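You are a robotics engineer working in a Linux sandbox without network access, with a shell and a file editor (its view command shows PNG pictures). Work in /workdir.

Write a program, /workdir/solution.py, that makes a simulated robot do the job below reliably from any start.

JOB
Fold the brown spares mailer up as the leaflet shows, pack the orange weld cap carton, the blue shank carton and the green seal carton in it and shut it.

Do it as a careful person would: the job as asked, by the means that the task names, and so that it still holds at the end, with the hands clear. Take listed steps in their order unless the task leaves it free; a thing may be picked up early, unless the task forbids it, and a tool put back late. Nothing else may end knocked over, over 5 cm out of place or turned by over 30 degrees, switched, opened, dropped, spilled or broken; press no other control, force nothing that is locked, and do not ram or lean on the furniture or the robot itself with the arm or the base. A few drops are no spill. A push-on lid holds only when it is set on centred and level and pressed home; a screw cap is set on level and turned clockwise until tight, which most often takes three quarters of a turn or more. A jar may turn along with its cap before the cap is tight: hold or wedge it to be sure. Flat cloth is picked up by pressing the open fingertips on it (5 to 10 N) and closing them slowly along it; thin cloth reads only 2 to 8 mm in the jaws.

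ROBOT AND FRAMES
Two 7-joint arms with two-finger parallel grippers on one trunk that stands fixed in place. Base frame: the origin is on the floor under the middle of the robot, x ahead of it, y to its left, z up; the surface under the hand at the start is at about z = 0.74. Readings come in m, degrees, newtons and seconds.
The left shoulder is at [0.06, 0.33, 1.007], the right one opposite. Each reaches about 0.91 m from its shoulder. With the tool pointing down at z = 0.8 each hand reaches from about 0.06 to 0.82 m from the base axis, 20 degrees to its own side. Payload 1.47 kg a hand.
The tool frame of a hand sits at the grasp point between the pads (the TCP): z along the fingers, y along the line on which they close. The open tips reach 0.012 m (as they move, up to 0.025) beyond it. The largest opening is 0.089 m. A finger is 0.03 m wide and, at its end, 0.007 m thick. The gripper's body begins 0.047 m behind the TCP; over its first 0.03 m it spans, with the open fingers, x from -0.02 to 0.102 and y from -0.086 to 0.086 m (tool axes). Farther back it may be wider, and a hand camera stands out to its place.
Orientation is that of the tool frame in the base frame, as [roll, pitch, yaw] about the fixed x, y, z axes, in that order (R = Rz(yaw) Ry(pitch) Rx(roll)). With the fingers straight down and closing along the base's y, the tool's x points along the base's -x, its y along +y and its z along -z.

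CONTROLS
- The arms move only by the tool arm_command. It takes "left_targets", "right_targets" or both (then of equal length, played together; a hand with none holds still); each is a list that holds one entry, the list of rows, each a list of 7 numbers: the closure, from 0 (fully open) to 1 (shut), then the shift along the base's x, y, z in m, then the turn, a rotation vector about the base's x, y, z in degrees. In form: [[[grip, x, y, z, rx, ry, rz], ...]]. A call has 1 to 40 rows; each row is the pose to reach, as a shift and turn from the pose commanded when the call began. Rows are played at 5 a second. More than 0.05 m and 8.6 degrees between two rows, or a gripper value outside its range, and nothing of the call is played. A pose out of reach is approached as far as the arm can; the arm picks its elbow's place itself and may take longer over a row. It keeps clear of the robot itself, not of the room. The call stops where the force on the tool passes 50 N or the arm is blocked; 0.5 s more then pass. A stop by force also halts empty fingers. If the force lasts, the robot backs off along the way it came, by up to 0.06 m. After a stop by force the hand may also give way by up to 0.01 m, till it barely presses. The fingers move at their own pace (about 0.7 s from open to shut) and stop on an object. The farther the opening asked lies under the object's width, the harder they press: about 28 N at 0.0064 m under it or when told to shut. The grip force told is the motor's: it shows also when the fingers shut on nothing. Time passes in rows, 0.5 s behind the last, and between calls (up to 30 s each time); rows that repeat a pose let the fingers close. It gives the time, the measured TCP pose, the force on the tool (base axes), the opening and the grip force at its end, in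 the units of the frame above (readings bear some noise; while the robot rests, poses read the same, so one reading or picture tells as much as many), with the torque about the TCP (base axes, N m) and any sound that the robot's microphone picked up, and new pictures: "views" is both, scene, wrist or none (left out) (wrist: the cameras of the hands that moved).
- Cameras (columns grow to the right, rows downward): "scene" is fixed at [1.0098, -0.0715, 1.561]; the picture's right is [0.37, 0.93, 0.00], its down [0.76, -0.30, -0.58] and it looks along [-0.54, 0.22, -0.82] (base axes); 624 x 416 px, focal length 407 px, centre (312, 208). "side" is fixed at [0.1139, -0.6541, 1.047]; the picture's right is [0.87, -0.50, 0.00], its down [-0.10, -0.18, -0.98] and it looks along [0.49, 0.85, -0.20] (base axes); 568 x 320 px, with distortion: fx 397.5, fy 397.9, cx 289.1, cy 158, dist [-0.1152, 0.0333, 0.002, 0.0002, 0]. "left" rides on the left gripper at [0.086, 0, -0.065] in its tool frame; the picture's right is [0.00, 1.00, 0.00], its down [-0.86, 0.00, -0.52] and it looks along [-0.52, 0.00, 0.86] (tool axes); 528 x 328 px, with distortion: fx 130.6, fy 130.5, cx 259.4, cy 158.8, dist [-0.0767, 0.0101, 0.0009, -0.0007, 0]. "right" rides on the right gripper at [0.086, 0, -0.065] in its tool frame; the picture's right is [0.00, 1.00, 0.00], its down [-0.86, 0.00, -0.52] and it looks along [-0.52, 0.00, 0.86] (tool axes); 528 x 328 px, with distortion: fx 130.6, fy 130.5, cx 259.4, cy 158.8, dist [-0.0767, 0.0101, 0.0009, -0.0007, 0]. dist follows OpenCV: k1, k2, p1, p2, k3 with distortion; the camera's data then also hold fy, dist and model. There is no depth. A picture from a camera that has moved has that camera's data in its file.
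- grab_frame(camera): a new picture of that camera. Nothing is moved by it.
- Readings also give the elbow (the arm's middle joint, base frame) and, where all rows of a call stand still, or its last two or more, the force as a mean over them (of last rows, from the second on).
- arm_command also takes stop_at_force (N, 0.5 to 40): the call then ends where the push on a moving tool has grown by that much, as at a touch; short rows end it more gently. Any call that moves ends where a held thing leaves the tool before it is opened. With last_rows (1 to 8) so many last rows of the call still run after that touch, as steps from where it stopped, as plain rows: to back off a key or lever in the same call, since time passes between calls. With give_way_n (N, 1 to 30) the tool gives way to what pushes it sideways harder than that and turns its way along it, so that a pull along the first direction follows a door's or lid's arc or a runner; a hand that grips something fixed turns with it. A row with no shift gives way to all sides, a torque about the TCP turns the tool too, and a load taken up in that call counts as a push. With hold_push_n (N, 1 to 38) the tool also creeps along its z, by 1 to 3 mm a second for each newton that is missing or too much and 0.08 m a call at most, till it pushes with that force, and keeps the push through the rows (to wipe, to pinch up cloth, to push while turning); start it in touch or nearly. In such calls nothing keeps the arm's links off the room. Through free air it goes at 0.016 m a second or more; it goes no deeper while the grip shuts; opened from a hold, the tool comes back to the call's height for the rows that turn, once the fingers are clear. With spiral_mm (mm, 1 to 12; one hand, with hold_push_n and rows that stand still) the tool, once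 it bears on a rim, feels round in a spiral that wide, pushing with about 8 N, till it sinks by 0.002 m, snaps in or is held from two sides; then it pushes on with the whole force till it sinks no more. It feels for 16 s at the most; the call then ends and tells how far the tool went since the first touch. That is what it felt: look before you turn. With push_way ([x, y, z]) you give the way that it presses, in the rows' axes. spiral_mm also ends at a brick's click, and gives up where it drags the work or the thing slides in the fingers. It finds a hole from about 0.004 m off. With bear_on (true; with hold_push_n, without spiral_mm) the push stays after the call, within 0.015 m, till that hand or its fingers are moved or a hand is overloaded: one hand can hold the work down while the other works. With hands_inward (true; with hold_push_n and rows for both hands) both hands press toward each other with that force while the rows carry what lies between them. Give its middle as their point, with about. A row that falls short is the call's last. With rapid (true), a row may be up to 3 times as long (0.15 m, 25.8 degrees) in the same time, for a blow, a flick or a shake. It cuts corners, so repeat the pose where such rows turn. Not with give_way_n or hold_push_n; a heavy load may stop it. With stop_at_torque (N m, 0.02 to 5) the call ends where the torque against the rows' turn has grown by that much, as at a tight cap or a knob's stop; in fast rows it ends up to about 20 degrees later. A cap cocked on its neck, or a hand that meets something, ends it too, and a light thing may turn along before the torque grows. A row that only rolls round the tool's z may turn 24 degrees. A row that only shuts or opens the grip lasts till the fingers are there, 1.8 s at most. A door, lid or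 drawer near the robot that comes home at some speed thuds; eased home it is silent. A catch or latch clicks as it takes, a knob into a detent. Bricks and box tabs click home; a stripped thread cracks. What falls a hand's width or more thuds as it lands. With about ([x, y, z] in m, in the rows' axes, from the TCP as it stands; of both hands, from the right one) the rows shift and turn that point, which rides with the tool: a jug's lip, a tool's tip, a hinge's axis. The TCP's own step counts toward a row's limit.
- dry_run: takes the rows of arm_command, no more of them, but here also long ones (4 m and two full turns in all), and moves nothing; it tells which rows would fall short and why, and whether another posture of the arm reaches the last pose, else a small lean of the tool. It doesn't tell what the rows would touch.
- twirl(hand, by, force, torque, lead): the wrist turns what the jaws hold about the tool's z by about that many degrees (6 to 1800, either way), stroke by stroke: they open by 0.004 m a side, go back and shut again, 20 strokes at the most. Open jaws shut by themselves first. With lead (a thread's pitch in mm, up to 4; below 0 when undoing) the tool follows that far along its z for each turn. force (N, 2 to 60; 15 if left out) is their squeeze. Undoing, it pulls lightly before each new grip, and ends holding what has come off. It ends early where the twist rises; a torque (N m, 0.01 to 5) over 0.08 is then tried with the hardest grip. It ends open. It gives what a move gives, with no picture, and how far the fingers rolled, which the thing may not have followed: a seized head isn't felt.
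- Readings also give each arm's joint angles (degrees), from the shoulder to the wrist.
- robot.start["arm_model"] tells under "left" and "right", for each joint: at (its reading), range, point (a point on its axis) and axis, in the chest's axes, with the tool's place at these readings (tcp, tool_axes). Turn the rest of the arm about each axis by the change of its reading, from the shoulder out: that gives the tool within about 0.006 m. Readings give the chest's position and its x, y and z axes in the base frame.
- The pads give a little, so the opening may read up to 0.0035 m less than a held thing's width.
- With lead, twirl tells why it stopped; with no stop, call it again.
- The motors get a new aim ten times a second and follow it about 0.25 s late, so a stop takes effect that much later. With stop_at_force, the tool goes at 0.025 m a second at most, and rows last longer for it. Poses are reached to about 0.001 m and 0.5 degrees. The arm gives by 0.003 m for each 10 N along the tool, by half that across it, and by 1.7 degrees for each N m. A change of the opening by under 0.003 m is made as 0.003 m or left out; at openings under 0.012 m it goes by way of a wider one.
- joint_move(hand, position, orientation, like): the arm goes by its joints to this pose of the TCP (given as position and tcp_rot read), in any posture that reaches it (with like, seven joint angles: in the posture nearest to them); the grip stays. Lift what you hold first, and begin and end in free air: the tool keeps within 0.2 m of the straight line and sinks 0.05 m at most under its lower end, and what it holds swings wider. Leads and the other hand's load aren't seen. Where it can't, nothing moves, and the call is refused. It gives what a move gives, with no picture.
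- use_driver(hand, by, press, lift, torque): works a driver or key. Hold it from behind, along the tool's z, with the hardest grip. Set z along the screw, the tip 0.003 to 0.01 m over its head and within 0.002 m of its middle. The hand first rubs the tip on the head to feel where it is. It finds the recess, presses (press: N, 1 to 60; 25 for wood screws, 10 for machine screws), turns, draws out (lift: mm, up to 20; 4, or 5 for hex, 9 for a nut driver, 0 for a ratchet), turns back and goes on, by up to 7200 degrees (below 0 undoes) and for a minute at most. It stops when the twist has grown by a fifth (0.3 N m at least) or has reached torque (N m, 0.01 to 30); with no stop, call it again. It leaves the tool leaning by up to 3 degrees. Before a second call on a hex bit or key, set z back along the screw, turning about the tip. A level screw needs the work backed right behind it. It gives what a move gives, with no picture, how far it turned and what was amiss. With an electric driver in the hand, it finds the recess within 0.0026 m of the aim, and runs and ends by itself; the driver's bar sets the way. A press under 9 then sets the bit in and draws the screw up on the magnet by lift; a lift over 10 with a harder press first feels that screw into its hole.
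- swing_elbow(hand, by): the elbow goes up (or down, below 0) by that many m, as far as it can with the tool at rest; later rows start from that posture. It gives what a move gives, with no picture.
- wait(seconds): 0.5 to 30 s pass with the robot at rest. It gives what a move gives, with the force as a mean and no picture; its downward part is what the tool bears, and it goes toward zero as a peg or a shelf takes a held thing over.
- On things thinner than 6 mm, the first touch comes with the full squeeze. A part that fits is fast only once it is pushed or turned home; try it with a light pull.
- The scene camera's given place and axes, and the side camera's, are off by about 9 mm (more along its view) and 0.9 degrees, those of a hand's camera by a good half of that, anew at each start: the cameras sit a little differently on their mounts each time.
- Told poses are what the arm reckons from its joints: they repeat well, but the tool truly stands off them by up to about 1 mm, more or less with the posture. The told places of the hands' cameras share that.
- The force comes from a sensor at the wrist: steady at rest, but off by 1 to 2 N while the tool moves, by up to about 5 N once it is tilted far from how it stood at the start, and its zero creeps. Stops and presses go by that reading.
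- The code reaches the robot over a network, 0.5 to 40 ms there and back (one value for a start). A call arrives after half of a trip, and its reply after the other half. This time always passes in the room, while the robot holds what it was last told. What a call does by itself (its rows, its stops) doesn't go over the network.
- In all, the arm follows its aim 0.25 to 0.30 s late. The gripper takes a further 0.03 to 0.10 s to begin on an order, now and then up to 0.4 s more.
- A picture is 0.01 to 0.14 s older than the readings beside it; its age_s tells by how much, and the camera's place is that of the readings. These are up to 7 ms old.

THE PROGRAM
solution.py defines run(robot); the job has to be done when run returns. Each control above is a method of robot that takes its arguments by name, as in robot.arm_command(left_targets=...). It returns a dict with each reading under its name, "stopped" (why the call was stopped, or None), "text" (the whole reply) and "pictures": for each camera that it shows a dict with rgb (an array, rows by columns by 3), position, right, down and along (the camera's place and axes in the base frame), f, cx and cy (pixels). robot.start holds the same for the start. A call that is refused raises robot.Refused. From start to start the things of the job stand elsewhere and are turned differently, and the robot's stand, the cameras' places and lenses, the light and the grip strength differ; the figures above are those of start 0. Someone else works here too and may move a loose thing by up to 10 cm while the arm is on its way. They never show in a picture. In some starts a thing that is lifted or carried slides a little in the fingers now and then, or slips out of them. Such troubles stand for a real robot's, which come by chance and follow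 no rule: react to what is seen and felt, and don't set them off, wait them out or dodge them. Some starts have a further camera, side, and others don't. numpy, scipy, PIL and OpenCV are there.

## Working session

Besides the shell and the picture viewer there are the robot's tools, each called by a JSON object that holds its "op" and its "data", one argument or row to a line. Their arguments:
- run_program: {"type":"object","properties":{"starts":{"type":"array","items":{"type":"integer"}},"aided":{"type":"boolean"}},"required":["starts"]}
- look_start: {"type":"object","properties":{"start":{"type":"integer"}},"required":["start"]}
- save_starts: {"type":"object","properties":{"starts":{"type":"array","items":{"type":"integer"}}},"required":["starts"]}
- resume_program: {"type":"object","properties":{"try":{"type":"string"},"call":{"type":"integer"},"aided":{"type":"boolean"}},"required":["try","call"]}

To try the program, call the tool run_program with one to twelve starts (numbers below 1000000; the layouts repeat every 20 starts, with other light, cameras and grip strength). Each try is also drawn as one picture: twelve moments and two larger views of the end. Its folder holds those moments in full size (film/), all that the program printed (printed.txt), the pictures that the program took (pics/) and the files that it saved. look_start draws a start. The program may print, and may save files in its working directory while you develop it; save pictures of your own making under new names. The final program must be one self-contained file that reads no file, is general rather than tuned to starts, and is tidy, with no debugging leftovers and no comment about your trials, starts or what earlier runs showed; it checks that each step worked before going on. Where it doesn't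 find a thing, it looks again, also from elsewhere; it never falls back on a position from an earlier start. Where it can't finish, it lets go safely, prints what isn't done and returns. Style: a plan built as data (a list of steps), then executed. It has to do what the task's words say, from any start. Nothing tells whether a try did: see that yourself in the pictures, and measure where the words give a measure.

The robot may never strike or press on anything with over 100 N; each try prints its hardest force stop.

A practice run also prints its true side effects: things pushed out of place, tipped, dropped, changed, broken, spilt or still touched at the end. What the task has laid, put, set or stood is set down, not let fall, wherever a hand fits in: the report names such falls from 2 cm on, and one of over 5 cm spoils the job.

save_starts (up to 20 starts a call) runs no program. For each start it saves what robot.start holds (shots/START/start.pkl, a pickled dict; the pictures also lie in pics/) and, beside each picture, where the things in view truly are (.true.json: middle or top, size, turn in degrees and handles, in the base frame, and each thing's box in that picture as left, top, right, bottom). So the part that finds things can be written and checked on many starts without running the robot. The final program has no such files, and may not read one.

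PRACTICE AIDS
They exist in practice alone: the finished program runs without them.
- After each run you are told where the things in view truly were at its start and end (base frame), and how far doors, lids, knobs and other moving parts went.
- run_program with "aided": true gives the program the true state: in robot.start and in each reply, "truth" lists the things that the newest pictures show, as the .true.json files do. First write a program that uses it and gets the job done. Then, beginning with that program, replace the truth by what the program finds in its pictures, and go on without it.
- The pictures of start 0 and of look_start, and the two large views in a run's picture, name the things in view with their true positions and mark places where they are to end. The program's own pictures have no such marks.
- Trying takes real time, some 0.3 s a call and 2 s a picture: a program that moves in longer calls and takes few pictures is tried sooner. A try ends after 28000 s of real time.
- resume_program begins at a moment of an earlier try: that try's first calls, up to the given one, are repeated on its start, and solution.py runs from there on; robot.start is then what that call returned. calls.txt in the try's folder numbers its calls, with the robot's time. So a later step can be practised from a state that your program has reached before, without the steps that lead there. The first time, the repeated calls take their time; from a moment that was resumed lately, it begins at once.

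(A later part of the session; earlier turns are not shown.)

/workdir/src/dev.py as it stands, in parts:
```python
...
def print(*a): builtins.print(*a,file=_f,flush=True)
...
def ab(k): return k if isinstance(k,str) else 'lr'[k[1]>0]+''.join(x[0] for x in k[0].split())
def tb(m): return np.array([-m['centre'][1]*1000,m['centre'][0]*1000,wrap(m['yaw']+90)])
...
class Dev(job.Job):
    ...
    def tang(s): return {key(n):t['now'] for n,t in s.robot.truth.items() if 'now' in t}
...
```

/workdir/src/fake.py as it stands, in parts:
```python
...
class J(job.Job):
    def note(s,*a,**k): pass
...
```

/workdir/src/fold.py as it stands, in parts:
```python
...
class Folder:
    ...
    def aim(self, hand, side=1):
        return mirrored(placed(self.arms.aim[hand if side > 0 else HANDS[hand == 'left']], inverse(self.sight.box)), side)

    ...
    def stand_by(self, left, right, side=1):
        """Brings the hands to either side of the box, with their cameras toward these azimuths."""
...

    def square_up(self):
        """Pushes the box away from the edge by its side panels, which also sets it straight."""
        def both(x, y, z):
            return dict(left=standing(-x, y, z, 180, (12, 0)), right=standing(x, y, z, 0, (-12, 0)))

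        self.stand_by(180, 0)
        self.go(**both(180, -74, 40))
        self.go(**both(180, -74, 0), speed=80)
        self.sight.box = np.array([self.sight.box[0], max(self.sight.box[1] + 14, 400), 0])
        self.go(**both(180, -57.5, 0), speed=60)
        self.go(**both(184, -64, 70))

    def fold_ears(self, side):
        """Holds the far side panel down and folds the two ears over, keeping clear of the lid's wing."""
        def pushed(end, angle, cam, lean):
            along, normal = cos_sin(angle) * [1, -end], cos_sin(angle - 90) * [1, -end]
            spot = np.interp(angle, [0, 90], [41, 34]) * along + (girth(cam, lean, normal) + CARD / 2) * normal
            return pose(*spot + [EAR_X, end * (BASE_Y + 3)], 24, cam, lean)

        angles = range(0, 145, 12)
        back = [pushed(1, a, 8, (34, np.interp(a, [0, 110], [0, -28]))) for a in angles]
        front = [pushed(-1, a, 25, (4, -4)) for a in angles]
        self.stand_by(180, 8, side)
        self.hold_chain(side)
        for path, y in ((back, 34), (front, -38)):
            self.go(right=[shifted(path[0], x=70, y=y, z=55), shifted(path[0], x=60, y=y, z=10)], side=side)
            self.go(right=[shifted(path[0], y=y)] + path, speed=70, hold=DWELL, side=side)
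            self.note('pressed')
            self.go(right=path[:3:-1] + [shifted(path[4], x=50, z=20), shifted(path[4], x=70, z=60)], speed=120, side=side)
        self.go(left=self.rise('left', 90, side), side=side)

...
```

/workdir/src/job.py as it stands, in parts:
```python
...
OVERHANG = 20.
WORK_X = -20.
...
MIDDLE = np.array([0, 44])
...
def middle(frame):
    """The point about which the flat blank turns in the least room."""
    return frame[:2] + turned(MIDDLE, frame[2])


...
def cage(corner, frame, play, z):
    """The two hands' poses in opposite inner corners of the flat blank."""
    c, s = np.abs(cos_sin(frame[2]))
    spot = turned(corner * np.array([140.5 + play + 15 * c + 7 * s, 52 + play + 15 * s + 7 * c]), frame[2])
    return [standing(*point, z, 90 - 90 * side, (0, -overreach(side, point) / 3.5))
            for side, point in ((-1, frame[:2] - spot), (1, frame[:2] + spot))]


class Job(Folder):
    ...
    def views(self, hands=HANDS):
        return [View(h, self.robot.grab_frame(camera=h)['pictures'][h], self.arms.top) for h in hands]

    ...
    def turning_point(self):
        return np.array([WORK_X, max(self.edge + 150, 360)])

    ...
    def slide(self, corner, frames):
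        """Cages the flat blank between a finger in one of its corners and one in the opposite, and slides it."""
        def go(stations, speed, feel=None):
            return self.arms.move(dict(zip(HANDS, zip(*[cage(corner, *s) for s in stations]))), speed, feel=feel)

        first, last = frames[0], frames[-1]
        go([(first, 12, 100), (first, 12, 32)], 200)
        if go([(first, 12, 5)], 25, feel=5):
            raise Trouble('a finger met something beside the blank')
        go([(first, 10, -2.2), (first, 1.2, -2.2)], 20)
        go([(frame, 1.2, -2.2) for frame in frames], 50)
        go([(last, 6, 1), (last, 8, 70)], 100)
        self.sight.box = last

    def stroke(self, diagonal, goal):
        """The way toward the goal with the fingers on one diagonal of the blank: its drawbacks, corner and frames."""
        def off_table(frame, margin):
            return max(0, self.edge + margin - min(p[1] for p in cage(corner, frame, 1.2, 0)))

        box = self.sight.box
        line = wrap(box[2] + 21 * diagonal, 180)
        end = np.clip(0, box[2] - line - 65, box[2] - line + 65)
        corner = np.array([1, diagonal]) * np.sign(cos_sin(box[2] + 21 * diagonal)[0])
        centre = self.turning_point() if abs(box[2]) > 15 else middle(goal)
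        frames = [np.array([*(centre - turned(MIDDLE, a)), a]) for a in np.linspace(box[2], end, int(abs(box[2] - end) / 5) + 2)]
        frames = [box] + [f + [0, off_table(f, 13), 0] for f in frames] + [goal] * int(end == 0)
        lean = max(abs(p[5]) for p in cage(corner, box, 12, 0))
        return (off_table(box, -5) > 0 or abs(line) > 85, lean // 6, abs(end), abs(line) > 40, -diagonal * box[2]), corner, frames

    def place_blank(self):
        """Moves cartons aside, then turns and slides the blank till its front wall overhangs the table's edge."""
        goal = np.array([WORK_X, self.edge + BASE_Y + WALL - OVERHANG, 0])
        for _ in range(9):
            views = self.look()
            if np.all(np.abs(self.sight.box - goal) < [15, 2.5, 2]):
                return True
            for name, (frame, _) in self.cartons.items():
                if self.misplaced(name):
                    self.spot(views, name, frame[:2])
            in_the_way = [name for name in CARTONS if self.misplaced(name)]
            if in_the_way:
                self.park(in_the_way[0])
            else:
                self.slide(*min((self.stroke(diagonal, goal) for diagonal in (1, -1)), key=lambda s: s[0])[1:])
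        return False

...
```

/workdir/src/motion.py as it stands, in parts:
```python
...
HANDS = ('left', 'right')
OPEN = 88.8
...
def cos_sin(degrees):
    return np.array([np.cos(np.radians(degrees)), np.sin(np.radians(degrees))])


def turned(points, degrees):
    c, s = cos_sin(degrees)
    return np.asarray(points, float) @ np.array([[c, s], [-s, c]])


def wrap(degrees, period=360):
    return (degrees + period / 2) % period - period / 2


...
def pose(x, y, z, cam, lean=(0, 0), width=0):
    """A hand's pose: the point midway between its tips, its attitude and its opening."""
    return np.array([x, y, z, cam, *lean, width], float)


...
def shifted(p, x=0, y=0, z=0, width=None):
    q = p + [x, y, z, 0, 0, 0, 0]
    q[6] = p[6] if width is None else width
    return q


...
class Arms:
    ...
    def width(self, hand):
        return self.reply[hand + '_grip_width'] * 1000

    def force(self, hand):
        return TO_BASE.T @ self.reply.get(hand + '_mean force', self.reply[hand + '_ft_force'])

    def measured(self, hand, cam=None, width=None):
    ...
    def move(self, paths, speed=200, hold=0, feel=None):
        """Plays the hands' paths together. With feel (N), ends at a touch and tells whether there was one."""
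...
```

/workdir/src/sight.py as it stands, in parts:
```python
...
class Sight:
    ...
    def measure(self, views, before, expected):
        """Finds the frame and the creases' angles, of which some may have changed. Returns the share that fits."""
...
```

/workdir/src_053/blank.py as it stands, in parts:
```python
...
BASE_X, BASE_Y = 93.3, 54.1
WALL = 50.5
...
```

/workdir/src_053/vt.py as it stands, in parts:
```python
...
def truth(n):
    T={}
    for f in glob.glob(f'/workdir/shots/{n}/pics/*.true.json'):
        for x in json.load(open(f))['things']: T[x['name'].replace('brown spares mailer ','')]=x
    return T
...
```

```bash
cd /workdir && ./L 6
```

```text
#### 062_start0

==0 survey @0  top 740.3
==1 calibrate @11  edge 336.0 378 [23] q=0.00 [-141 462 25] [23] blue [202 588 60] [23] green [-367 472 56] [23] orange [-367 617 -26]
==2 place_blan @23 [26] q=0.93 [-141 462 24]
 stop 36 stopped in row 4 (right hand): the held thing left the tool; [-0.1 -0.1 0.1] [0. 0.2 0.]  T: the blue carton is not in the hand [42] q=0.95 [-141 462 24] [62] q=0.94 [-141 462 24] [80] q=0.93 [-141 462 24] [98] q=0.96 [-141 462 25] [106] q=0.93 [-18 429 2] [114] q=0.95 [-17 420 0]
==3 crease_bac @114 [127] q=0.77 [-18 419 0] back=36
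==4 stand_fron @127 [143] q=0.84 [-18 420 0] front=86
==5 stand_back @143 [155] q=0.87 [-18 418 0] back=84
==6 square_up @155 [163] q=0.88 [-17 431 0]
==7 fold_ears @163 [179] q=0.91 [-18 432 0] rfe=85/85 rbe=84/83
==8 fold_ears @179 [195] q=0.94 [-18 432 0] front=81 back=80 lfe=88/85 lbe=84/82
==9 roll_side @195  heard 212 click, click [219] q=0.82 [-18 432 0] lo=98/89 li=87/88
==10 roll_side @219  heard 236 click, click [243] q=0.84 [-18 433 0] front=89 back=88 ro=86/89 ri=87/87
==11 pack @243 [261] q=0.87 [-18 433 0]
==12 pack @261 [274] green [17 466 177] err[1.2 11.2 -3.3] [279] q=0.91 [-18 433 0]
==13 pack @279 [293] orange [-53 466 -170] err[-1.5 6. 10.1] [298] q=0.84 [-18 433 0] lq3=55
==14 fold_tuck @298 [311] q=0.89 [-18 432 0] tuck=80/80 lq3=46
==15 fold_wing @311 [326] q=0.86 [-20 432 1] rw=90/89
==16 fold_wing @326 [339] q=0.89 [-19 435 0] lw=90/87
==17 shut @339 [355] q=0.96 [-19 435 -1] lid=85
== stop 99 @355
#### 062_start1

==0 survey @0  top 740.3
==1 calibrate @11
 ! 12 right hand out of reach, approached as far as the arm can: row 7 (row 7: the arm is stretched; short by 0.008 m and 0.0 degrees)  T: a pose is out of reach  edge 386.7 378 [26] q=0.00 [-64 683 147] [26] blue [119 488 119] [26] green [-330 587 37] [26] orange [-286 724 11] err[6.3 1.4 -6.4]
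==2 place_blan @26 [29] q=0.95 [-64 683 147] [47] q=0.94 [-64 682 147] [65] q=0.94 [-64 683 147]  T: the orange carton is not where it was [81] q=0.94 [-64 683 147]  T: the orange carton is not where it was [97] q=0.94 [-64 683 147] lq3=110  T: the orange carton is not where it was FAILED bring the blank to the table's edge
#### 062_start13

==0 survey @0  top 740.2
==1 calibrate @11  edge 286.6 379 [23] q=0.00 [-122 489 159] [23] blue [79 365 50] [23] green [-434 418 93] [23] orange [-365 361 73]
==2 place_blan @23 [26] q=0.85 [-122 489 159] [44] q=0.85 [-122 489 159] [53] q=0.90 [23 441 94]
 stop 57 stopped in row 10 (left hand): the force on the tool passed [-1.1 -2.1 3.2] [0.4 0.9 2.]
 T: stopped in row 10 (left hand): the force on the tool passed its limit [62] q=0.85 [26 429 90]
 stop 66 stopped in row 7 (left hand): the force on the tool passed i [0.9 -1.9 1.] [1.6 -1.5 5.1]
 T: stopped in row 7 (left hand): the force on the tool passed its limit a [71] q=0.86 [26 430 90]
 stop 75 stopped in row 7 (left hand): the force on the tool passed i [0.1 -1.1 0.7] [1.5 -2.4 5.5]
 T: stopped in row 7 (left hand): the force on the tool passed its limit a FAILED bring the blank to the table's edge
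#### 062_start19

==0 survey @0  top 740.6
==1 calibrate @11  edge 337.8 381 [23] q=0.00 [-66 605 53] [23] blue [156 512 88] [23] green [-328 554 4] [23] orange [-507 457 128] err[4.9 4.2 -1.2]
==2 place_blan @23 [26] q=0.97 [-66 605 53] [44] q=0.96 [-66 606 53] [53] q=0.96 [-18 431 2] [61] q=0.95 [-20 425 -1]
==3 crease_bac @61 [74] q=0.83 [-20 423 -1] back=35
==4 stand_fron @74 [90] q=0.92 [-20 424 0] front=87
==5 stand_back @90 [102] q=0.85 [-20 421 -1] back=83
==6 square_up @102 [110] q=0.90 [-20 436 0]
==7 fold_ears @110 [126] q=0.90 [-21 437 0] rfe=92/85 rbe=85/82
==8 fold_ears @126
[142] q=0.96 [-20 438 0] front=82 back=80 rfe=92/85 lfe=84/85 lbe=84/83
==9 roll_side @142 [168] q=0.85 [-19 438 0] lo=38/40 li=79/60  T: the inner wall does not come upright [194] q=0.61 [-15 434 1] err[1.7 1. 0.3] lo=38/41 li=79/60 [197] q=0.77 [-15 434 1] err[2. 1.1 0.3] lo=38/41 li=79/60  T: the inner wall does not come upright [228] q=0.89 [-13 434 1] err[2.7 0.5 0.] lo=38/42 li=79/60 FAILED roll the left side wall over its ears
#### 062_start3

==0 survey @0  top 740.8
==1 calibrate @11  edge 236.4 479 [23] q=0.00 [154 472 176] [23] blue [324 345 38] [23] green [-97 349 1] [23] orange [-342 334 65] err[3.3 2.3 1.3]
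==2 place_blan @23 [26] q=0.83 [154 472 176] [44] q=0.85 [154 472 176] [62] q=0.84 [154 472 175] [71] q=0.89 [22 391 94]
 stop 75 stopped in row 7 (left hand): the force on the tool passed i [-0.5 -2.7 1.3] [0.9 -1.7 3.8]
 T: stopped in row 7 (left hand): the force on the tool passed its limit a [80] q=0.90 [23 388 93]
 stop 84 stopped in row 7 (left hand): the force on the tool passed i [-0.8 -2.2 1.9] [0.9 -2.2 5.1]
 T: stopped in row 7 (left hand): the force on the tool passed its limit a [89] q=0.89 [23 388 93]
 stop 93 stopped in row 7 (left hand): the force on the tool passed i [0.2 -2.7 0.9] [1. -0.7 3.9]
 T: stopped in row 7 (left hand): the force on the tool passed its limit a FAILED bring the blank to the table's edge
#### 062_start7

==0 survey @0  top 740.5
==1 calibrate @11  edge 237.3 429 [23] q=0.00 [90 421 74] [23] blue [371 303 -40] [23] green [-343 300 100] [23] orange [-253 443 -47]
==2 place_blan @23 [26] q=0.91 [90 420 74] [46] q=0.89 [90 421 74] [55] q=0.83 [-22 319 0]
==3 crease_bac @55 [68] q=0.79 [-23 318 0] back=36
==4 stand_fron @68 [84] q=0.89 [-23 319 1] front=90
==5 stand_back @84 [96] q=0.84 [-23 317 1] back=84
==6 square_up @96
 stop 100 stopped in row 5 (left hand): the force on the tool passed i [-0.2 1. 0.6] [-0.5 0.3 0.4]
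 T: stopped in row 5 (left hand): the force on the tool passed its limit a [105] q=0.80 [-22 342 2] rbe=1/-9 [108] q=0.90 [-22 341 2]
 stop 112 stopped in row 6 (left hand): the force on the tool passed i [-0.4 1.2 0.5] [0. 0.5 0.5]
 T: stopped in row 6 (left hand): the force on the tool passed its limit a [117] q=0.93 [-23 370 2] [120] q=0.95 [-23 370 2] [128] q=0.97 [-24 399 0]
==7 fold_ears @128 [144] q=0.97 [-25 402 1] rfe=85/88 rbe=85/82
==8 fold_ears @144 [160] q=0.98 [-24 403 0] front=82 back=80 lfe=88/86 lbe=88/83
==9 roll_side @160
 stop 178 stopped in row 4 (left hand): the force on the tool passed i [-0.4 -0.3 3.1] [0.4 -0.2 0.9]
 T: stopped in row 4 (left hand): the force on the tool passed its limit a [184] q=0.85 [-25 400 2] lo=38/40 li=87/60  T: the inner wall does not come upright [212] q=0.81 [-25 401 1] err[1.9 0.6 0.1] lo=38/42 li=87/60  T: the inner wall does not come upright [239] q=0.85 [-25 402 0] err[2.5 0.8 0.1] lo=38/42 li=91/60 FAILED roll the left side wall over its ears
```

```bash
cd /workdir && ls runs/062_start13 | head -30; sed -n '50,62p' runs/062_start13/calls.txt | cut -c1-330; echo; sed -n '97,102p' runs/062_start7/calls.txt | cut -c1-400; cat runs/062_start7/printed.txt | tail -5 | cut -c1-300
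```

```text
calls.txt
film
film.png
hist.pkl
log.txt
look23.pkl
look26.pkl
look44.pkl
look53.pkl
look62.pkl
look71.pkl
pics
printed.txt
solution.py
50 88.4 s arm_command
51 90.6 s arm_command
52 90.6 s grab_frame
53 90.7 s grab_frame
54 93.3 s arm_command
55 95.1 s arm_command
56 96.9 s arm_command
57 99.3 s arm_command
58 100.5 s arm_command
59 102.2 s arm_command
60 104.4 s arm_command
61 104.5 s grab_frame
62 104.5 s grab_frame

97 212.9 s arm_command
98 214.4 s arm_command
99 215.6 s arm_command
100 217.1 s arm_command
101 218.2 s arm_command
102 220.0 s arm_command
```

```bash
cd /workdir && cat src/ex.py; python3 - <<'E'
import pickle,sys
sys.path.insert(0,'src')
h=pickle.load(open('runs/062_start13/hist.pkl','rb')); print(h.keys())
E
cat runs/062_start7/printed.txt | head -20 | cut -c1-300; grep -n "stop" runs/054_start7/log.txt | head; grep -n "stop" runs/05[5-7]*/log.txt | head
```

```text
from dev import *
from fold import *
class X(Dev):
    def go(self,speed=200,hold=0,feel=None,side=1,**paths):
        if hold==DWELL:
            P=paths['right']
            for i in range(0,len(P),2):
                super().go(speed,0,feel,side,right=P[i:i+2]); self.note(f'p{i}'); print('    ',np.int32(self.arms.reply['right_joint angles']))
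            raise SystemExit
        return super().go(speed,hold,feel,side,**paths)
dict_keys([0, 1, 2])
12:  stop 50 stopped in row 22 (left hand): the force on the tool passed its limit at 50 N (the reading
13:bring the blank to the table's edge: a hand did not get where it was sent (stopped in row 22 (left hand): the force on the tool passed its limit at 50 N (the readings are from after the stop); the commanded pose is now the measured one)
14:  stop 51 stopped in row 1 (right hand): the force on the tool passed its limit at 50 N (the reading
25:    raise Trouble(f'a hand did not get where it was sent ({stopped})')
26:motion.Trouble: a hand did not get where it was sent (stopped in row 1 (right hand): the force on the tool passed its limit at 50 N (the readings are from after the stop); the commanded pose is now the measured one)
runs/055_start7/log.txt:9:  stop 61 stopped in row 3 (left hand): the force on the tool passed i [-1.1  0.   0. ] [ 1.2 -0.3 -0.1]
runs/055_start7/log.txt:10:  T: a hand did not get where it was sent (stopped in row 3 (left hand): th
runs/056_start7/log.txt:57:== stop 3 @145
runs/057_start4/log.txt:31:== stop 9 @210
```

```bash
cd /workdir && cat > src/ex.py <<'E'
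from dev import *
from fold import *
from job import *
import dev
print=dev.print
class X(Dev):
    def show(s,lab):
        A=s.arms; s.views(['left']); m=s.robot.truth.get('brown spares mailer')
        print(lab,tb(m),m['tilt'],m['centre'][2],{ab(k):v for k,v in s.tang().items() if abs(v)>.15},*[f"{h[0]} {A.measured(h,width=0)} F{A.force(h)} w{A.width(h):.1f}" for h in HANDS])
    def carry_out(s,st):
        A=s.arms; A.reply=s.robot.start; A.aim={h:A.measured(h,c,width=OPEN) for h,c in zip(HANDS,(180,0))}
        s.sight.box=np.array([23,441,94.]); s.sight.measure(s.views(),{}, {})
        goal=np.array([WORK_X,s.edge+BASE_Y+WALL-OVERHANG,0])
        _,corner,frames=s.stroke(-1,goal); print(corner,np.array(frames[:5]))
        def go(stations,speed,feel=None): return A.move(dict(zip(HANDS,zip(*[cage(corner,*x) for x in stations]))),speed,feel=feel)
        first=frames[0]
        go([(first,12,100),(first,12,32)],200); go([(first,12,5)],25,feel=5); go([(first,10,-2.2),(first,1.2,-2.2)],20); s.show('caged')
        print(A.reply['left_joint angles'],A.reply['right_joint angles'])
        for f in frames[1:9]:
            try: go([(f,1.2,-2.2)],50)
            except Trouble: print(A.reply['text'][:600]); s.show('stop'); break
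            s.show(f'{f}')
        raise SystemExit
E
./X "resume=('062_start13',2),stop=3"
```

```text
(no output)
```

{"op": "resume_program", "data": {
  "try": "062_start13",
  "call": 53,
  "aided": true
}}

```text
start 13: the program ran to its end; ended at 104 s after 16 calls; force stops 1, the hardest at 51 N; side effects: spares mailer left back ear is still touched; picture: runs/063_start13/film.png
truly, at the start (base frame, m): brown spares mailer middle [0.488, 0.122, 0.741], turned 69.0 degrees; orange weld cap carton middle [0.359, 0.365, 0.753], turned 163.0 degrees; brown spares mailer inside top [0.485, 0.124, 0.743], turned 69.0 degrees; blue shank carton middle [0.365, -0.078, 0.753], turned -40.0 degrees; green seal carton middle [0.417, 0.435, 0.75], turned 3.0 degrees; brown spares mailer right inner wall middle [0.551, 0.287, 0.741], turned to 0.0 degrees (shut 90.0, open 0.0); brown spares mailer right back ear middle [0.456, 0.256, 0.741], turned to 0.0 degrees (shut 90.0, open 0.0); brown spares mailer right wall top middle [0.541, 0.261, 0.741], turned to 0.0 degrees (shut 90.0, open 0.0); brown spares mailer left inner wall middle [0.426, -0.042, 0.741], turned to 0.0 degrees (shut 90.0, open 0.0); brown spares mailer left wall top middle [0.436, -0.016, 0.741], turned to 0.0 degrees (shut 90.0, open 0.0); brown spares mailer left outer wall middle [0.446, 0.011, 0.741], turned to -0.0 degrees (shut 90.0, open 0.0); brown spares mailer right lid wing middle [0.376, 0.272, 0.741], turned to 0.0 degrees (shut 90.0, open 0.0); brown spares mailer left back ear middle [0.375, 0.044, 0.741], turned to 0.0 degrees (shut 90.0, open 0.0); brown spares mailer right outer wall middle [0.531, 0.234, 0.741], turned to -0.0 degrees (shut 90.0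, open 0.0); brown spares mailer left front ear middle [0.521, -0.011, 0.741], turned to -0.0 degrees (shut 90.0, open 0.0); brown spares mailer left lid wing middle [0.305, 0.085, 0.741], turned to 0.0 degrees (shut 90.0, open 0.0)
truly, at the end (base frame, m): brown spares mailer middle [0.423, -0.027, 0.742], turned -2.0 degrees; orange weld cap carton middle [0.359, 0.365, 0.753], turned 163.0 degrees; brown spares mailer inside top [0.423, -0.023, 0.743], turned -2.0 degrees; blue shank carton middle [0.356, -0.28, 0.753], turned 0.0 degrees; green seal carton middle [0.417, 0.435, 0.75], turned 3.0 degrees; brown spares mailer left back ear middle [0.312, 0.056, 0.741], turned to -0.0 degrees (shut 90.0, open 0.0); brown spares mailer right front ear middle [0.533, -0.109, 0.742], turned to 0.0 degrees (shut 90.0, open 0.0); brown spares mailer left wall top middle [0.275, -0.021, 0.742], turned to -0.0 degrees (shut 90.0, open 0.0); brown spares mailer left lid wing middle [0.328, 0.136, 0.742], turned to 0.0 degrees (shut 90.0, open 0.0); brown spares mailer left outer wall middle [0.304, -0.022, 0.742], turned to -0.0 degrees (shut 90.0, open 0.0); brown spares mailer right wall top middle [0.57, -0.032, 0.742], turned to 0.0 degrees (shut 90.0, open 0.0); brown spares mailer left inner wall middle [0.247, -0.02, 0.742], turned to 0.0 degrees (shut 90.0, open 0.0); brown spares mailer right inner wall middle [0.599, -0.033, 0.742], turned to 0.0 degrees (shut 90.0, open 0.0); brown spares mailer right outer wall middle [0.541, -0.031, 0.742], turned to -0.0 degrees (shut 90.0, open 0.0); brown spares mailer back wall middle [0.426, 0.053, 0.742], turned to -0.0 degrees (shut 90.0, open 0.0); brown spares mailer front wall middle [0.419, -0.106, 0.742], turned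 to -0.0 degrees (shut 90.0, open 0.0)
truly, parts that move: brown spares mailer right inner wall turns from 90 (shut) to 0 (open) degrees: 0 at the start, 0 to 0 on the way, 0 at the end; brown spares mailer right back ear turns from 90 (shut) to 0 (open) degrees: 0 at the start, 0 to 0 on the way, 0 at the end; brown spares mailer right wall top turns from 90 (shut) to 0 (open) degrees: 0 at the start, 0 to 0 on the way, 0 at the end; brown spares mailer left inner wall turns from 90 (shut) to 0 (open) degrees: 0 at the start, 0 to 0 on the way, 0 at the end; brown spares mailer left wall top turns from 90 (shut) to 0 (open) degrees: 0 at the start, 0 to 0 on the way, -0 at the end; brown spares mailer left outer wall turns from 90 (shut) to 0 (open) degrees: -0 at the start, -0 to -0 on the way, -0 at the end; brown spares mailer right lid wing turns from 90 (shut) to 0 (open) degrees: 0 at the start, 0 to 0 on the way, 0 at the end; brown spares mailer left back ear turns from 90 (shut) to 0 (open) degrees: 0 at the start, 0 to 0 on the way, -0 at the end
```

```bash
cd /workdir && cat $(ls -d runs/* | tail -1)/log.txt | sed 's/  */ /g'
```

```text
==2 place_blan @23
[ 1. -1.] [[ 22.9 440.6 94.2]
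 [ 23.9 454. 94.2]
 [ 24. 447.5 89.2]
 [ 23.8 442.1 84.3]
 [ 23.2 435.5 79.3]]
caged [ 23. 441. 94.] 0 0.742 {} l [-39.2 278.1 -3.2 179.9 1. 1.2 0. ] F[ -6.5 -14. 4.9] w0.0 r [ 80.2 595.9 -0.5 -0.1 0. 0. 0. ] F[1.6 1.6 3.1] w0.0
[34.7, 7.0, 17.5, 149.5, -4.1, 25.4, 145.7] [22.1, 38.3, 3.3, 97.9, -2.9, 43.9, 116.9]
[ 23.9 454. 94.2] [ 23. 441. 94.] 0 0.742 {} l [-39.1 278.4 -3.5 179.6 1.7 2.5 0. ] F[ -7.4 -37.8 15. ] w0.0 r [ 79.5 606.5 -0.5 0. -0. 0.3 0. ] F[-0.8 -2.2 3.8] w0.0
[ 24. 447.5 89.2] [ 23. 441. 94.] 0 0.742 {} l [-39.3 278.2 -3.4 178.9 0.5 2.4 0. ] F[ 16. -39.9 6.7] w0.0 r [ 93.9 596. -0.4 0. 0.1 0. 0. ] F[-1.4 1.6 3. ] w0.0
[ 23.8 442.1 84.3] [ 24. 435. 92.] 0 0.742 {} l [-49.3 278.2 -3.8 178.6 -0.3 2.4 0. ] F[ 24.8 -41.5 2. ] w0.0 r [106.4 584.9 -0.4 0. 0.2 0. 0. ] F[-2. 1.1 3.4] w0.0
[ 23.2 435.5 79.3] [ 26. 427. 89.] 0 0.742 {} l [-62.2 278.3 -4.6 178.7 -0.3 2.4 0. ] F[ 25. -41.8 1.2] w0.0 r [118.7 571.8 -0.3 0. 0.2 0. 0. ] F[-1.8 1.2 3.7] w0.0
 stop 38 stopped in row 2 (left hand): the force on the tool passed i [ 0.7 -2.3 1. ] [0.7 0.3 0.9]
t: 103.7
left_position: [0.2795, 0.064, 0.7601]
left_tcp_rot: [-177.2, 0.5, 88.8]
left_ft_force: [-2.3, -0.7, 1.0]
left_ft_torque: [-0.02, -0.01, 0.03]
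left_grip_width: 0.0
left_grip_force: 0.0
left_joint angles: [31.8, 4.2, 17.6, 153.5, 2.9, 23.9, 135.5]
left_elbow: [0.113, 0.279, 1.2962]
right_position: [0.5703, -0.1208, 0.7642]
right_tcp_rot: [179.9, 0.0, -90.0]
right_ft_force: [0.3, -0.7, 0.9]
right_ft_torque: [0.01, 0.01, -0.01]
right_grip_width: 0.0
right_grip_force: 15.0
right_joint angles: [18.0, 32.1, 4.6, 108.9, -3.8, 39.3, 114.8]
right_elbow: [0.2488, -0.2638, 1.228]
left joints all
stop [ 27. 423. 88.] 0 0.742 {} l [-63.8 278.3 -4.5 178.8 -0.4 2.8 0. ] F[ 0.7 -2.3 1. ] w0.0 r [120.8 570.3 -0.4 0. -0. 0.1 0. ] F[0.7 0.3 0.9] w0.0
```

```bash
cd /workdir
python3 - <<'E'
s=open('src/job.py').read()
old=s[s.index("    def stroke("):s.index("    def place_blank")]
new='''    def stroke(self, diagonal, goal):
        """The way toward the goal with the fingers on one diagonal of the blank: its drawbacks, corner and frames."""
        def off_table(frame, corners, play, margin):
            return max(0, self.edge + margin - min(p[1] for c in corners for p in cage(c, frame, play, 0)))

        box = self.sight.box
        line = wrap(box[2] + 21 * diagonal, 180)
        end = np.clip(0, box[2] - line - 65, box[2] - line + 65)
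        corner = np.array([1, diagonal]) * np.sign(cos_sin(box[2] + 21 * diagonal)[0])
        centre = self.turning_point() if abs(box[2]) > 15 else middle(goal)
        frames = [np.array([*(centre - turned(MIDDLE, a)), a]) for a in np.linspace(box[2], end, int(abs(box[2] - end) / 5) + 2)]
        frames = [f + [0, off_table(f, [corner, corner * [1, -1]] if end else [corner], 1.2, 17), 0] for f in frames]
        lean = max(abs(p[5]) for p in cage(corner, box, 12, 0))
        unsafe = off_table(box, [corner], 12, 0) > 0 or abs(line) > 85
        return (unsafe, lean > 10, abs(end), abs(line) > 40, -diagonal * box[2]), corner, [box] + frames + [goal] * int(end == 0)

'''
s=s.replace(old,new)
s=s.replace("go([(frame, 1.2, -2.2) for frame in frames], 50)","go([(frame, 1.2, -2.2) for frame in frames], 35)")
open('src/job.py','w').write(s)
s=open('src/fold.py').read()
old=s[s.index("    def square_up("):s.index("    def fold_ears")]
new='''    def square_up(self):
        """Pushes the box away from the edge by its front wall, which also sets it straight."""
        def both(y, z):
            return dict(left=pose(-68, y, z, 180, (-12, -10)), right=pose(68, y, z, 0, (12, -10)))

        self.stand_by(180, 0)
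        self.go(**both(-85, 85))
        self.go(**both(-80, 14), speed=60)
        self.sight.box = np.array([self.sight.box[0], max(self.sight.box[1] + 14, 400), 0])
        self.go(**both(-63, 14), speed=50)
        self.go(**both(-85, 85))

'''
s=s.replace(old,new)
open('src/fold.py','w').write(s)
E
cd src; python3 fake.py place 2>&1 | grep -o 'L[0-9]*>[-0-9]* ymax[0-9]*\|BAD.*' | tr '\n' ' '; python3 fake.py square_up
cat > ex.py <<'E'
from dev import *
from fold import *
from job import *
import dev
print=dev.print
class X(Dev):
    cnt=0
    def go(s,speed=200,hold=0,feel=None,side=1,**paths):
        if speed==5:
            s.cnt+=1
            if s.cnt>2: raise SystemExit
            a=s.aim('right',side)
            for p in paths['right']:
                for f in (.5,1):
                    super().go(speed,1,feel,side,right=a+(p-a)*f); s.note('pin')
                a=p
            return
        r=super().go(speed,hold,feel,side,**paths)
        if s.robot.n>149: s.note(f'v{speed}')
        return r
E
cd ..; ./X "resume=('062_start19',9),stop=10,loud=True"
```

```text
L0>0 ymax368 L0>94 ymax389 L0>0 ymax374 L0>0 ymax385 L0>94 ymax389 L0>0 ymax374 L0>-94 ymax389 L0>0 ymax374 L3>-94 ymax389 L0>0 ymax374 L0>94 ymax389 L0>0 ymax374 L0>0 ymax368 L0>0 ymax391 L0>0 ymax368 L0>94 ymax389 L0>0 ymax374 L0>0 ymax363 L0>0 ymax357 L0>94 ymax389 L0>0 ymax374 L0>0 ymax368 L0>94 ymax389 L0>0 ymax374 L0>0 ymax368 L0>94 ymax389 L0>0 ymax374 L0>0 ymax368 L0>0 ymax368 187 square_up l: q4 150..181 q5 -31..28 q6 -0..58 q7 97..175 r: q4 147..174 q5 -41..15 q6 1..55 q7 -174..178 BAD 6 [('left', 37, 2, [62, -33, 0, 181, -11, 17, 162], [185.0, 93.0, 813.0])]
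387 square_up l: q4 133..155 q5 0..29 q6 6..47 q7 94..116 r: q4 131..151 q5 -0..21 q6 6..47 q7 99..123  
```

{"op": "resume_program", "data": {
  "try": "062_start19",
  "call": 142,
  "aided": true
}}

```text
start 19: the program ran to its end; ended at 496 s after 99 calls; force stops 0; side effects: spares mailer right front ear is still touched; spares mailer right back ear is still touched; spares mailer left roll is still touched; spares mailer left inner is still touched; picture: runs/064_start19/film.png
truly, at the start (base frame, m): brown spares mailer middle [0.604, 0.067, 0.741], turned -37.0 degrees; orange weld cap carton middle [0.453, 0.512, 0.753], turned -141.0 degrees; brown spares mailer inside top [0.606, 0.07, 0.743], turned -37.0 degrees; blue shank carton middle [0.511, -0.156, 0.753], turned 178.0 degrees; green seal carton middle [0.553, 0.328, 0.75], turned 93.0 degrees; brown spares mailer front wall middle [0.556, 0.003, 0.741], turned to 0.0 degrees (shut 90.0, open 0.0); brown spares mailer left front ear middle [0.466, 0.073, 0.741], turned to -0.0 degrees (shut 90.0, open 0.0); brown spares mailer right front ear middle [0.647, -0.064, 0.741], turned to -0.0 degrees (shut 90.0, open 0.0); brown spares mailer left outer wall middle [0.509, 0.138, 0.741], turned to -0.0 degrees (shut 90.0, open 0.0); brown spares mailer left wall top middle [0.486, 0.156, 0.741], turned to 0.0 degrees (shut 90.0, open 0.0); brown spares mailer left inner wall middle [0.464, 0.173, 0.741], turned to 0.0 degrees (shut 90.0, open 0.0); brown spares mailer right outer wall middle [0.699, -0.005, 0.741], turned to -0.0 degrees (shut 90.0, open 0.0); brown spares mailer right wall top middle [0.722, -0.023, 0.741], turned to 0.0 degrees (shut 90.0, open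 0.0); brown spares mailer right inner wall middle [0.745, -0.04, 0.741], turned to 0.0 degrees (shut 90.0, open 0.0); brown spares mailer left back ear middle [0.561, 0.197, 0.741], turned to 0.0 degrees (shut 90.0, open 0.0); brown spares mailer back wall middle [0.652, 0.13, 0.741], turned to -0.0 degrees (shut 90.0, open 0.0)
truly, at the end (base frame, m): brown spares mailer middle [0.441, 0.019, 0.741], turned -91.0 degrees; orange weld cap carton middle [0.453, 0.512, 0.753], turned -141.0 degrees; brown spares mailer inside top [0.445, 0.019, 0.743], turned -91.0 degrees; blue shank carton middle [0.508, -0.28, 0.753], turned 180.0 degrees; green seal carton middle [0.553, 0.328, 0.75], turned 93.0 degrees; brown spares mailer left inner wall middle [0.442, 0.122, 0.79], turned to 83.2 degrees (shut 90.0, open 0.0); brown spares mailer left front ear middle [0.412, 0.11, 0.765], turned to 87.5 degrees (shut 90.0, open 0.0); brown spares mailer right front ear middle [0.41, -0.071, 0.765], turned to 89.9 degrees (shut 90.0, open 0.0); brown spares mailer left outer wall middle [0.442, 0.129, 0.76], turned to 47.3 degrees (shut 90.0, open 0.0); brown spares mailer right back ear middle [0.471, -0.072, 0.766], turned to 90.1 degrees (shut 90.0, open 0.0); brown spares mailer left back ear middle [0.473, 0.107, 0.766], turned to 93.3 degrees (shut 90.0, open 0.0); brown spares mailer left wall top middle [0.442, 0.147, 0.783], turned to 40.4 degrees (shut 90.0, open 0.0); brown spares mailer right outer wall middle [0.439, -0.1, 0.742], turned to 0.9 degrees (shut 90.0, open 0.0); brown spares mailer right wall top middle [0.439, -0.129, 0.742], turned to 0.5 degrees (shut 90.0, open 0.0); brown spares mailer right lid wing middle [0.496, -0.082, 0.846], turned to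 0.0 degrees (shut 90.0, open 0.0); brown spares mailer right inner wall middle [0.438, -0.158, 0.743], turned to 0.3 degrees (shut 90.0, open 0.0)
truly, parts that move: brown spares mailer front wall turns from 90 (shut) to 0 (open) degrees: 0 at the start, 0 to 149.8 on the way, 90.7 at the end; brown spares mailer left front ear turns from 90 (shut) to 0 (open) degrees: -0 at the start, -40.7 to 145 on the way, 87.5 at the end; brown spares mailer right front ear turns from 90 (shut) to 0 (open) degrees: -0 at the start, -40.7 to 145.2 on the way, 89.9 at the end; brown spares mailer left outer wall turns from 90 (shut) to 0 (open) degrees: -0 at the start, -0 to 90.5 on the way, 47.3 at the end; brown spares mailer left wall top turns from 90 (shut) to 0 (open) degrees: 0 at the start, -0.2 to 64.6 on the way, 40.4 at the end; brown spares mailer left inner wall turns from 90 (shut) to 0 (open) degrees: 0 at the start, 0 to 118.9 on the way, 83.2 at the end; brown spares mailer right outer wall turns from 90 (shut) to 0 (open) degrees: -0 at the start, -0 to 1.9 on the way, 0.9 at the end; brown spares mailer right wall top turns from 90 (shut) to 0 (open) degrees: 0 at the start, -0.1 to 1 on the way, 0.5 at the end
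```

```bash
cd /workdir && ./L | sed 's/front=[0-9]* //; s/back=[0-9]* //; s/r[fb]e=[0-9]* //g'
```

```text
#### 064_start19

==9 roll_side @142
[151] v50 d[-1. 0.2 -0.2] t1 li=5 lt=6 lo=12 | l e[-0.8 -0.3 -0.4] F[-0.3 -0.4 -0.8] r e[-1.6 1. 5.3] F[1.1 -3. 11.4] w3.3/25
[153] v90 d[-2. 1.2 0.8] t0 li=7 lt=8 lo=90 | l e[-1.1 -0.2 0.6] F[-1. 0.3 -0.2] r e[-1.6 1.8 5.] F[1.3 -2. 8.4] w3.3/25
[155] v25 d[-2. 1.2 -0.2] t0 li=8 lt=8 lo=90 | l e[-0.6 -0.2 0.2] F[-0.9 0. 0.] w39.6/0 r e[-1.6 1.9 4.9] F[1.2 -1.8 9.2] w3.3/25
[157] v70 d[-1. 1.2 0.8] t0 li=14 lt=59 lo=90 | l e[-0.5 -0.3 0.9] F[-0.6 0.6 1.7] w39.6/0 r e[-1.5 1.9 4.8] F[1.3 -2.2 9.9] w3.3/25
[159] v40 d[-2. 1.2 -0.2] t0 li=77 lt=63 lo=90 | l e[0. -0.8 0.5] F[0.4 -0.7 1.1] w36.7/1 r e[-1.5 2. 4.5] F[0.9 -1. 7.8] w3.3/25
[162] v20 d[-1. 1.2 -0.2] t0 li=93 lt=64 lo=89 | l e[-0.4 0.2 1.] F[-1.9 0. 2.4] w26.4/1 r e[-1.5 1.8 4.3] F[1. -2.3 7.9] w2.9/26
[164] pin d[-1. 1.2 -0.2] t1 li=103 lo=89 lt=63 | l e[0.1 -0. -0.2] F[-2.4 -0.2 -0.1] w19.1/3 r e[-0.8 2. 4.1] F[1.2 -0.2 6.2] w3.3/25
[166] pin d[-1. 1.2 -0.2] t1 li=114 lt=61 lo=90 | l e[-0.4 0.2 -0.7] F[-1.4 0. -1.2] w12.3/2 r e[-0.8 2. 4.] F[1.2 -0.8 5.8] w3.3/25
[168] pin d[-1. 1.2 -0.2] t1 li=119 lt=61 lo=90 | l e[-0.8 -0.1 -0.7] F[-2.2 -0.5 -1.8] w9.2/6 r e[-0.6 2. 4.] F[1.7 -1.1 6.4] w3.3/25
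[170] pin d[0. 1.2 -0.2] t1 li=119 lt=61 lo=90 | l e[-0.1 -0.2 -0.1] F[-2. -0.2 -2.] w9.2/6 r e[-0.3 2.1 3.9] F[2. -0.6 6.] w3.3/25
[172] pin d[-1. 1.2 -0.2] t1 li=119 lt=61 lo=90 | l e[-0.8 -0.4 -1.2] F[-1.2 0.1 -4.4] w9.2/28 r e[-0.8 2. 3.9] F[1.7 -1. 7.8] w3.3/25
[174] pin d[-1. 1.2 -0.2] t2 li=119 lt=61 lo=90 ro=2 | l e[-0.4 0.1 -1.7] F[-2.1 0.2 -5.9] w9.7/27 r e[-0.9 2.2 3.9] F[1.6 -0.7 7.6] w3.3/26
[175] shut d[-1. 1.2 -0.2] t2 li=119 lt=61 lo=90 ro=2 | l e[-0.4 0.1 -1.7] F[-2.1 0.2 -5.9] w9.7/27 r e[-0.9 2.2 3.9] F[1.6 -0.7 7.6] w3.3/26
[177] v200 d[-1. 2.2 -0.2] t0 lt=50 li=103 lo=88 | l e[0.5 0.8 0.6] F[0.8 0.3 0.9] w36.3/0 r e[-1.1 2.1 3.7] F[-0.1 0.8 5.3] w3.3/25
[179] v80 d[-1. 1.2 -0.2] t0 li=70 lt=35 lfe=85 lo=45 lbe=83 | l e[-1.1 0. 1.] F[-2.5 -1.3 2.7] w8.4/28 r e[-1.1 1.8 3.8] F[0. 0.1 5.] w3.3/26
[181] v20 d[0. 1.2 -0.2] t0 li=85 lfe=87 lt=39 lbe=94 lo=42 | l e[6.8 2.1 13.8] F[2.2 -7.3 24.1] r e[-0.4 1.8 3.6] F[0.7 0.9 4.7] w2.9/25
[182] top d[0. 1.2 -0.2] t0 li=85 lfe=87 lt=39 lbe=95 lo=42 | l e[6.8 2.1 13.8] F[2.2 -7.3 24.1] r e[-0.4 1.8 3.6] F[0.7 0.9 4.7] w2.9/25
[184] v20 d[0. 1.2 -0.2] t0 li=87 lt=37 lbe=98 lo=44 | l e[8.4 2.1 17.5] F[2.8 -9.5 30.9] r e[-0.4 1.7 3.5] F[0.5 1.2 4.2] w2.9/25
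[185] top d[0. 1.2 -0.2] t0 li=87 lt=37 lbe=98 lo=44 | l e[8.4 2.1 17.5] F[2.8 -9.5 30.9] r e[-0.4 1.7 3.5] F[0.5 1.2 4.2] w2.9/25
[187] v20 d[0. 1.2 -0.2] t0 li=88 lfe=92 lt=36 lbe=102 lo=45 | l e[9.3 2.2 20.] F[2.9 -10.7 34.8] r e[-0.3 1.7 3.2] F[0.4 1.5 3.6] w2.9/25
[188] top d[0. 1.2 -0.2] t0 li=88 lfe=92 lt=36 lbe=102 lo=45 | l e[9.3 2.2 20.] F[2.9 -10.7 34.8] r e[-0.3 1.7 3.2] F[0.4 1.5 3.6] w2.9/25
[190] v200 d[0. 1.2 -0.2] t0 li=73 lfe=82 lt=36 lbe=83 lo=40 | l e[0. 0. 0.] F[-0.2 -0.3 -0.2] r e[0. 0. 0.] F[0.3 -0.1 2.3] w2.9/25
[192] v200 d[0. 1.2 -0.2] t0 li=72 lfe=82 lt=36 lbe=83 lo=41 | l e[0. 0.2 0.] F[0. -0.3 -0.3] r e[-0.2 0.6 -0.4] F[0.3 -0.3 0.] w34.1/0
[194] v200 d[0. 1.2 -0.2] t0 li=72 lfe=82 lt=36 lbe=83 lo=41 | l e[0.1 0.1 -0.] F[-0.1 0. -0.2] r e[-0.3 0.2 0.2] F[0. -0.2 0.] w34.1/0
[196] v200 d[0. 1.2 -0.2] t0 lt=36 li=71 lo=41 lfe=82 lbe=83 | l e[-0.1 -0.1 -0.2] F[0. -0.4 -0.4] r e[-0. 0.1 0.1] F[0.2 -0.3 0.1] [199] q=0.84 [-19 439 0] lo=38/41 li=87/71
[201] v200 d[-1.5 -0.3 0.2] t0 lt=36 li=71 lo=41 lbe=83 lfe=82 | l e[0.4 -0.1 -0.] F[0.1 -0.2 -0.2] r e[-0.4 -0.2 0.] F[0.1 -0.2 0.3]
[203] v200 d[-1.5 -0.3 0.2] t0 lt=36 | l e[0.1 -0.3 -0.3] F[0.1 -0.4 -0.2] r e[1.1 -0.3 -0.7] F[0.4 -0.2 0.2] w33.7/0
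[205] v50 d[-1.5 -0.3 0.2] t0 lt=36 lo=41 | l e[-0. 0.2 -0.4] F[0.2 -0.1 -0.3] r e[1. 0. 0.2] F[0.2 -0.5 -0.1] w33.7/0
[207] v200 d[-0.5 -0.3 0.2] t0 lt=35 lo=41 | l e[0.3 -0.1 -0.2] F[0.1 -0.2 -0.2] r e[0.5 -0.1 0.2] F[0.3 -0.5 0.9] w2.9/25
[209] v20 d[-0.5 0.7 0.2] t0 lt=35 lo=41 | l e[0.3 -0.3 -0.1] F[0.1 -0.1 -0.2] r e[-1.3 1. 7.4] F[2.2 -4.9 16.4] w3.3/25
[211] v50 d[-0.5 -2.3 0.2] t6 lt=35 lo=41 | l e[0.2 -0.1 -0.2] F[0.1 -0.2 -0.6] r e[-0. -0.2 -0.4] F[0.1 -0.6 -0.3] w3.3/25
[213] v80 d[-0.5 -1.3 0.2] t6 lt=35 lo=41 li=70 | l e[0.2 -0.6 -0.3] F[0.1 0. -0.4] r e[0.2 0.3 -0.4] F[0.1 -0.4 -0.3] w2.9/25
[215] v50 d[-1.5 0.7 0.2] t0 lt=35 lo=41 li=70 | l e[-0. -0.6 -0.] F[0. -0.2 -0.2] r e[-1.3 1.6 4.] F[0.6 -1.4 8.9] w3.3/25
[217] v90 d[-1.5 0.7 0.2] t0 li=70 lt=35 lfe=85 lbe=83 | l e[0.3 0.2 -0.2] F[-0.2 -0.1 -0.4] r e[-1. 1.6 3.6] F[-0.1 0.2 5.1] w2.9/25
[219] v25 d[-1.5 0.7 0.2] t0 li=70 lt=35 lfe=85 lo=41 | l e[0. 0.3 0.4] F[0.1 -0.2 -0.1] w39.6/0 r e[-1. 1.6 3.5] F[0.2 -0.3 5.3] w2.9/25
[221] v70 d[-1.5 0.7 0.2] t0 li=70 lfe=85 lt=35 lbe=83 lo=41 | l e[0.2 0.2 0.3] F[0. -0.3 -0.2] w39.6/0 r e[-0.9 1.6 3.3] F[-0.2 -0.6 5.1] w2.9/26
[224] v40 d[0.5 0.7 0.2] t0 li=82 lfe=88 lo=59 lt=39 lbe=123 | l e[-0.4 2.6 1.4] F[-1.8 2. 5.] w39.6/1 r e[0.3 1.5 2.7] F[3.2 -0.9 6.4] w3.3/25
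[226] v20 d[-0.5 0.7 0.2] t0 li=86 lfe=88 lo=57 lt=36 lbe=115 | l e[4.4 2.5 4.7] F[4.2 0.3 10.3] w34.8/12 r e[-0.9 0.8 2.4] F[0.9 0.2 2.5] w3.3/25
[228] pin d[-3.5 -0.3 0.2] t0 li=86 lfe=88 lo=54 lbe=111 lt=36 | l e[3.3 0.9 0.5] F[4.2 -0.5 5.2] w33.7/10 r e[-2.3 0.4 2.3] F[-1.9 -0.4 3.2] w3.3/25
[230] pin d[-1.5 0.7 0.2] t0 li=85 lfe=87 lo=43 lt=40 lbe=98 | l e[0.2 -0.2 -2.] F[0.4 -0.7 0.3] w34.1/9 r e[-0.7 0.9 1.9] F[-0.9 0.3 3.] w3.3/25
[232] pin d[-1.5 0.7 -0.8] t0 li=84 lfe=87 lo=43 lt=40 lbe=97 | l e[0.4 -0.2 -2.] F[0.5 -0.7 -0.3] w34.1/8 r e[-0.6 0.8 1.8] F[-0.1 -0.9 3.8] w3.3/25
[234] pin d[-1.5 0.7 -0.8] t0 li=84 lfe=87 lo=42 lt=40 lbe=97 | l e[-0.4 -0.4 -1.6] F[1. -0.3 -0.1] w34.1/9 r e[-0.7 0.8 1.7] F[-0.1 -0.8 3.7] w3.3/25
[236] pin d[-1.5 0.7 -0.8] t0 li=82 lfe=87 lo=43 lt=40 lbe=95 | l e[-0.4 0.1 -2.3] F[0.1 -1. -0.6] w34.1/9 r e[-0.7 0.9 1.7] F[-0.5 -0.2 3.3] w3.3/26
[238] pin d[-0.5 0.7 -0.8] t0 li=79 lfe=87 lo=43 lt=40 lbe=92 | l e[0. -0.1 -1.8] F[0.4 -0.6 -0.6] w34.1/9 r e[-0.6 0.8 1.6] F[-0.1 -0.4 3.6] w3.3/26
[239] shut d[-0.5 0.7 -0.8] t0 li=79 lfe=87 lo=43 lt=40 lbe=92 | l e[0. -0.1 -1.8] F[0.4 -0.6 -0.6] w34.1/9 r e[-0.6 0.8 1.6] F[-0.1 -0.4 3.6] w3.3/26
[241] v20 d[-0.5 1.7 -0.8] t0 li=83 lfe=88 lo=47 lbe=93 lt=40 | l e[-1.2 0.7 1.4] F[-3.6 -1.3 7.1] w32.8/7 r e[-0.1 1. 1.6] F[0.9 0.2 4.3] w3.3/25
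```

```bash
cd /workdir && cat > src/ex.py <<'E'
from dev import *
from fold import *
from job import *
import dev
print=dev.print
def astride(x,z,w): return pose(x,-8,z,270,(0,-5),w)
class X(Dev):
    def go(s,speed=200,hold=0,feel=None,side=1,**paths):
        if s.robot.n>=154:
            g=lambda p,sp,h=0: Dev.go(s,sp,h,None,side,right=p)
            s.note('start')
            g(astride(83,18,26),20); s.note('a')
            g([astride(89,22,14),astride(89.5,24,5)],8,5); s.note('pinch')
            for z in (20,17,14,11,8):
                g(astride(89.5,z,5),10,2); s.note(f'z{z}')
            g(s.arms.measured('left',width=5)*0+shifted(s.aim('right',side),z=s.arms.force('left')[2]*.3),20,2); s.note('unl')
            g(shifted(s.aim('right',side),width=20),20,3); s.note('w20')
            g(shifted(s.aim('right',side),width=36),20,3); s.note('w36')
            raise SystemExit
        return super().go(speed,hold,feel,side,**paths)
E
./X "resume=('062_start19',9),stop=10,loud=True,upto=154"
```

```text
(no output)
```

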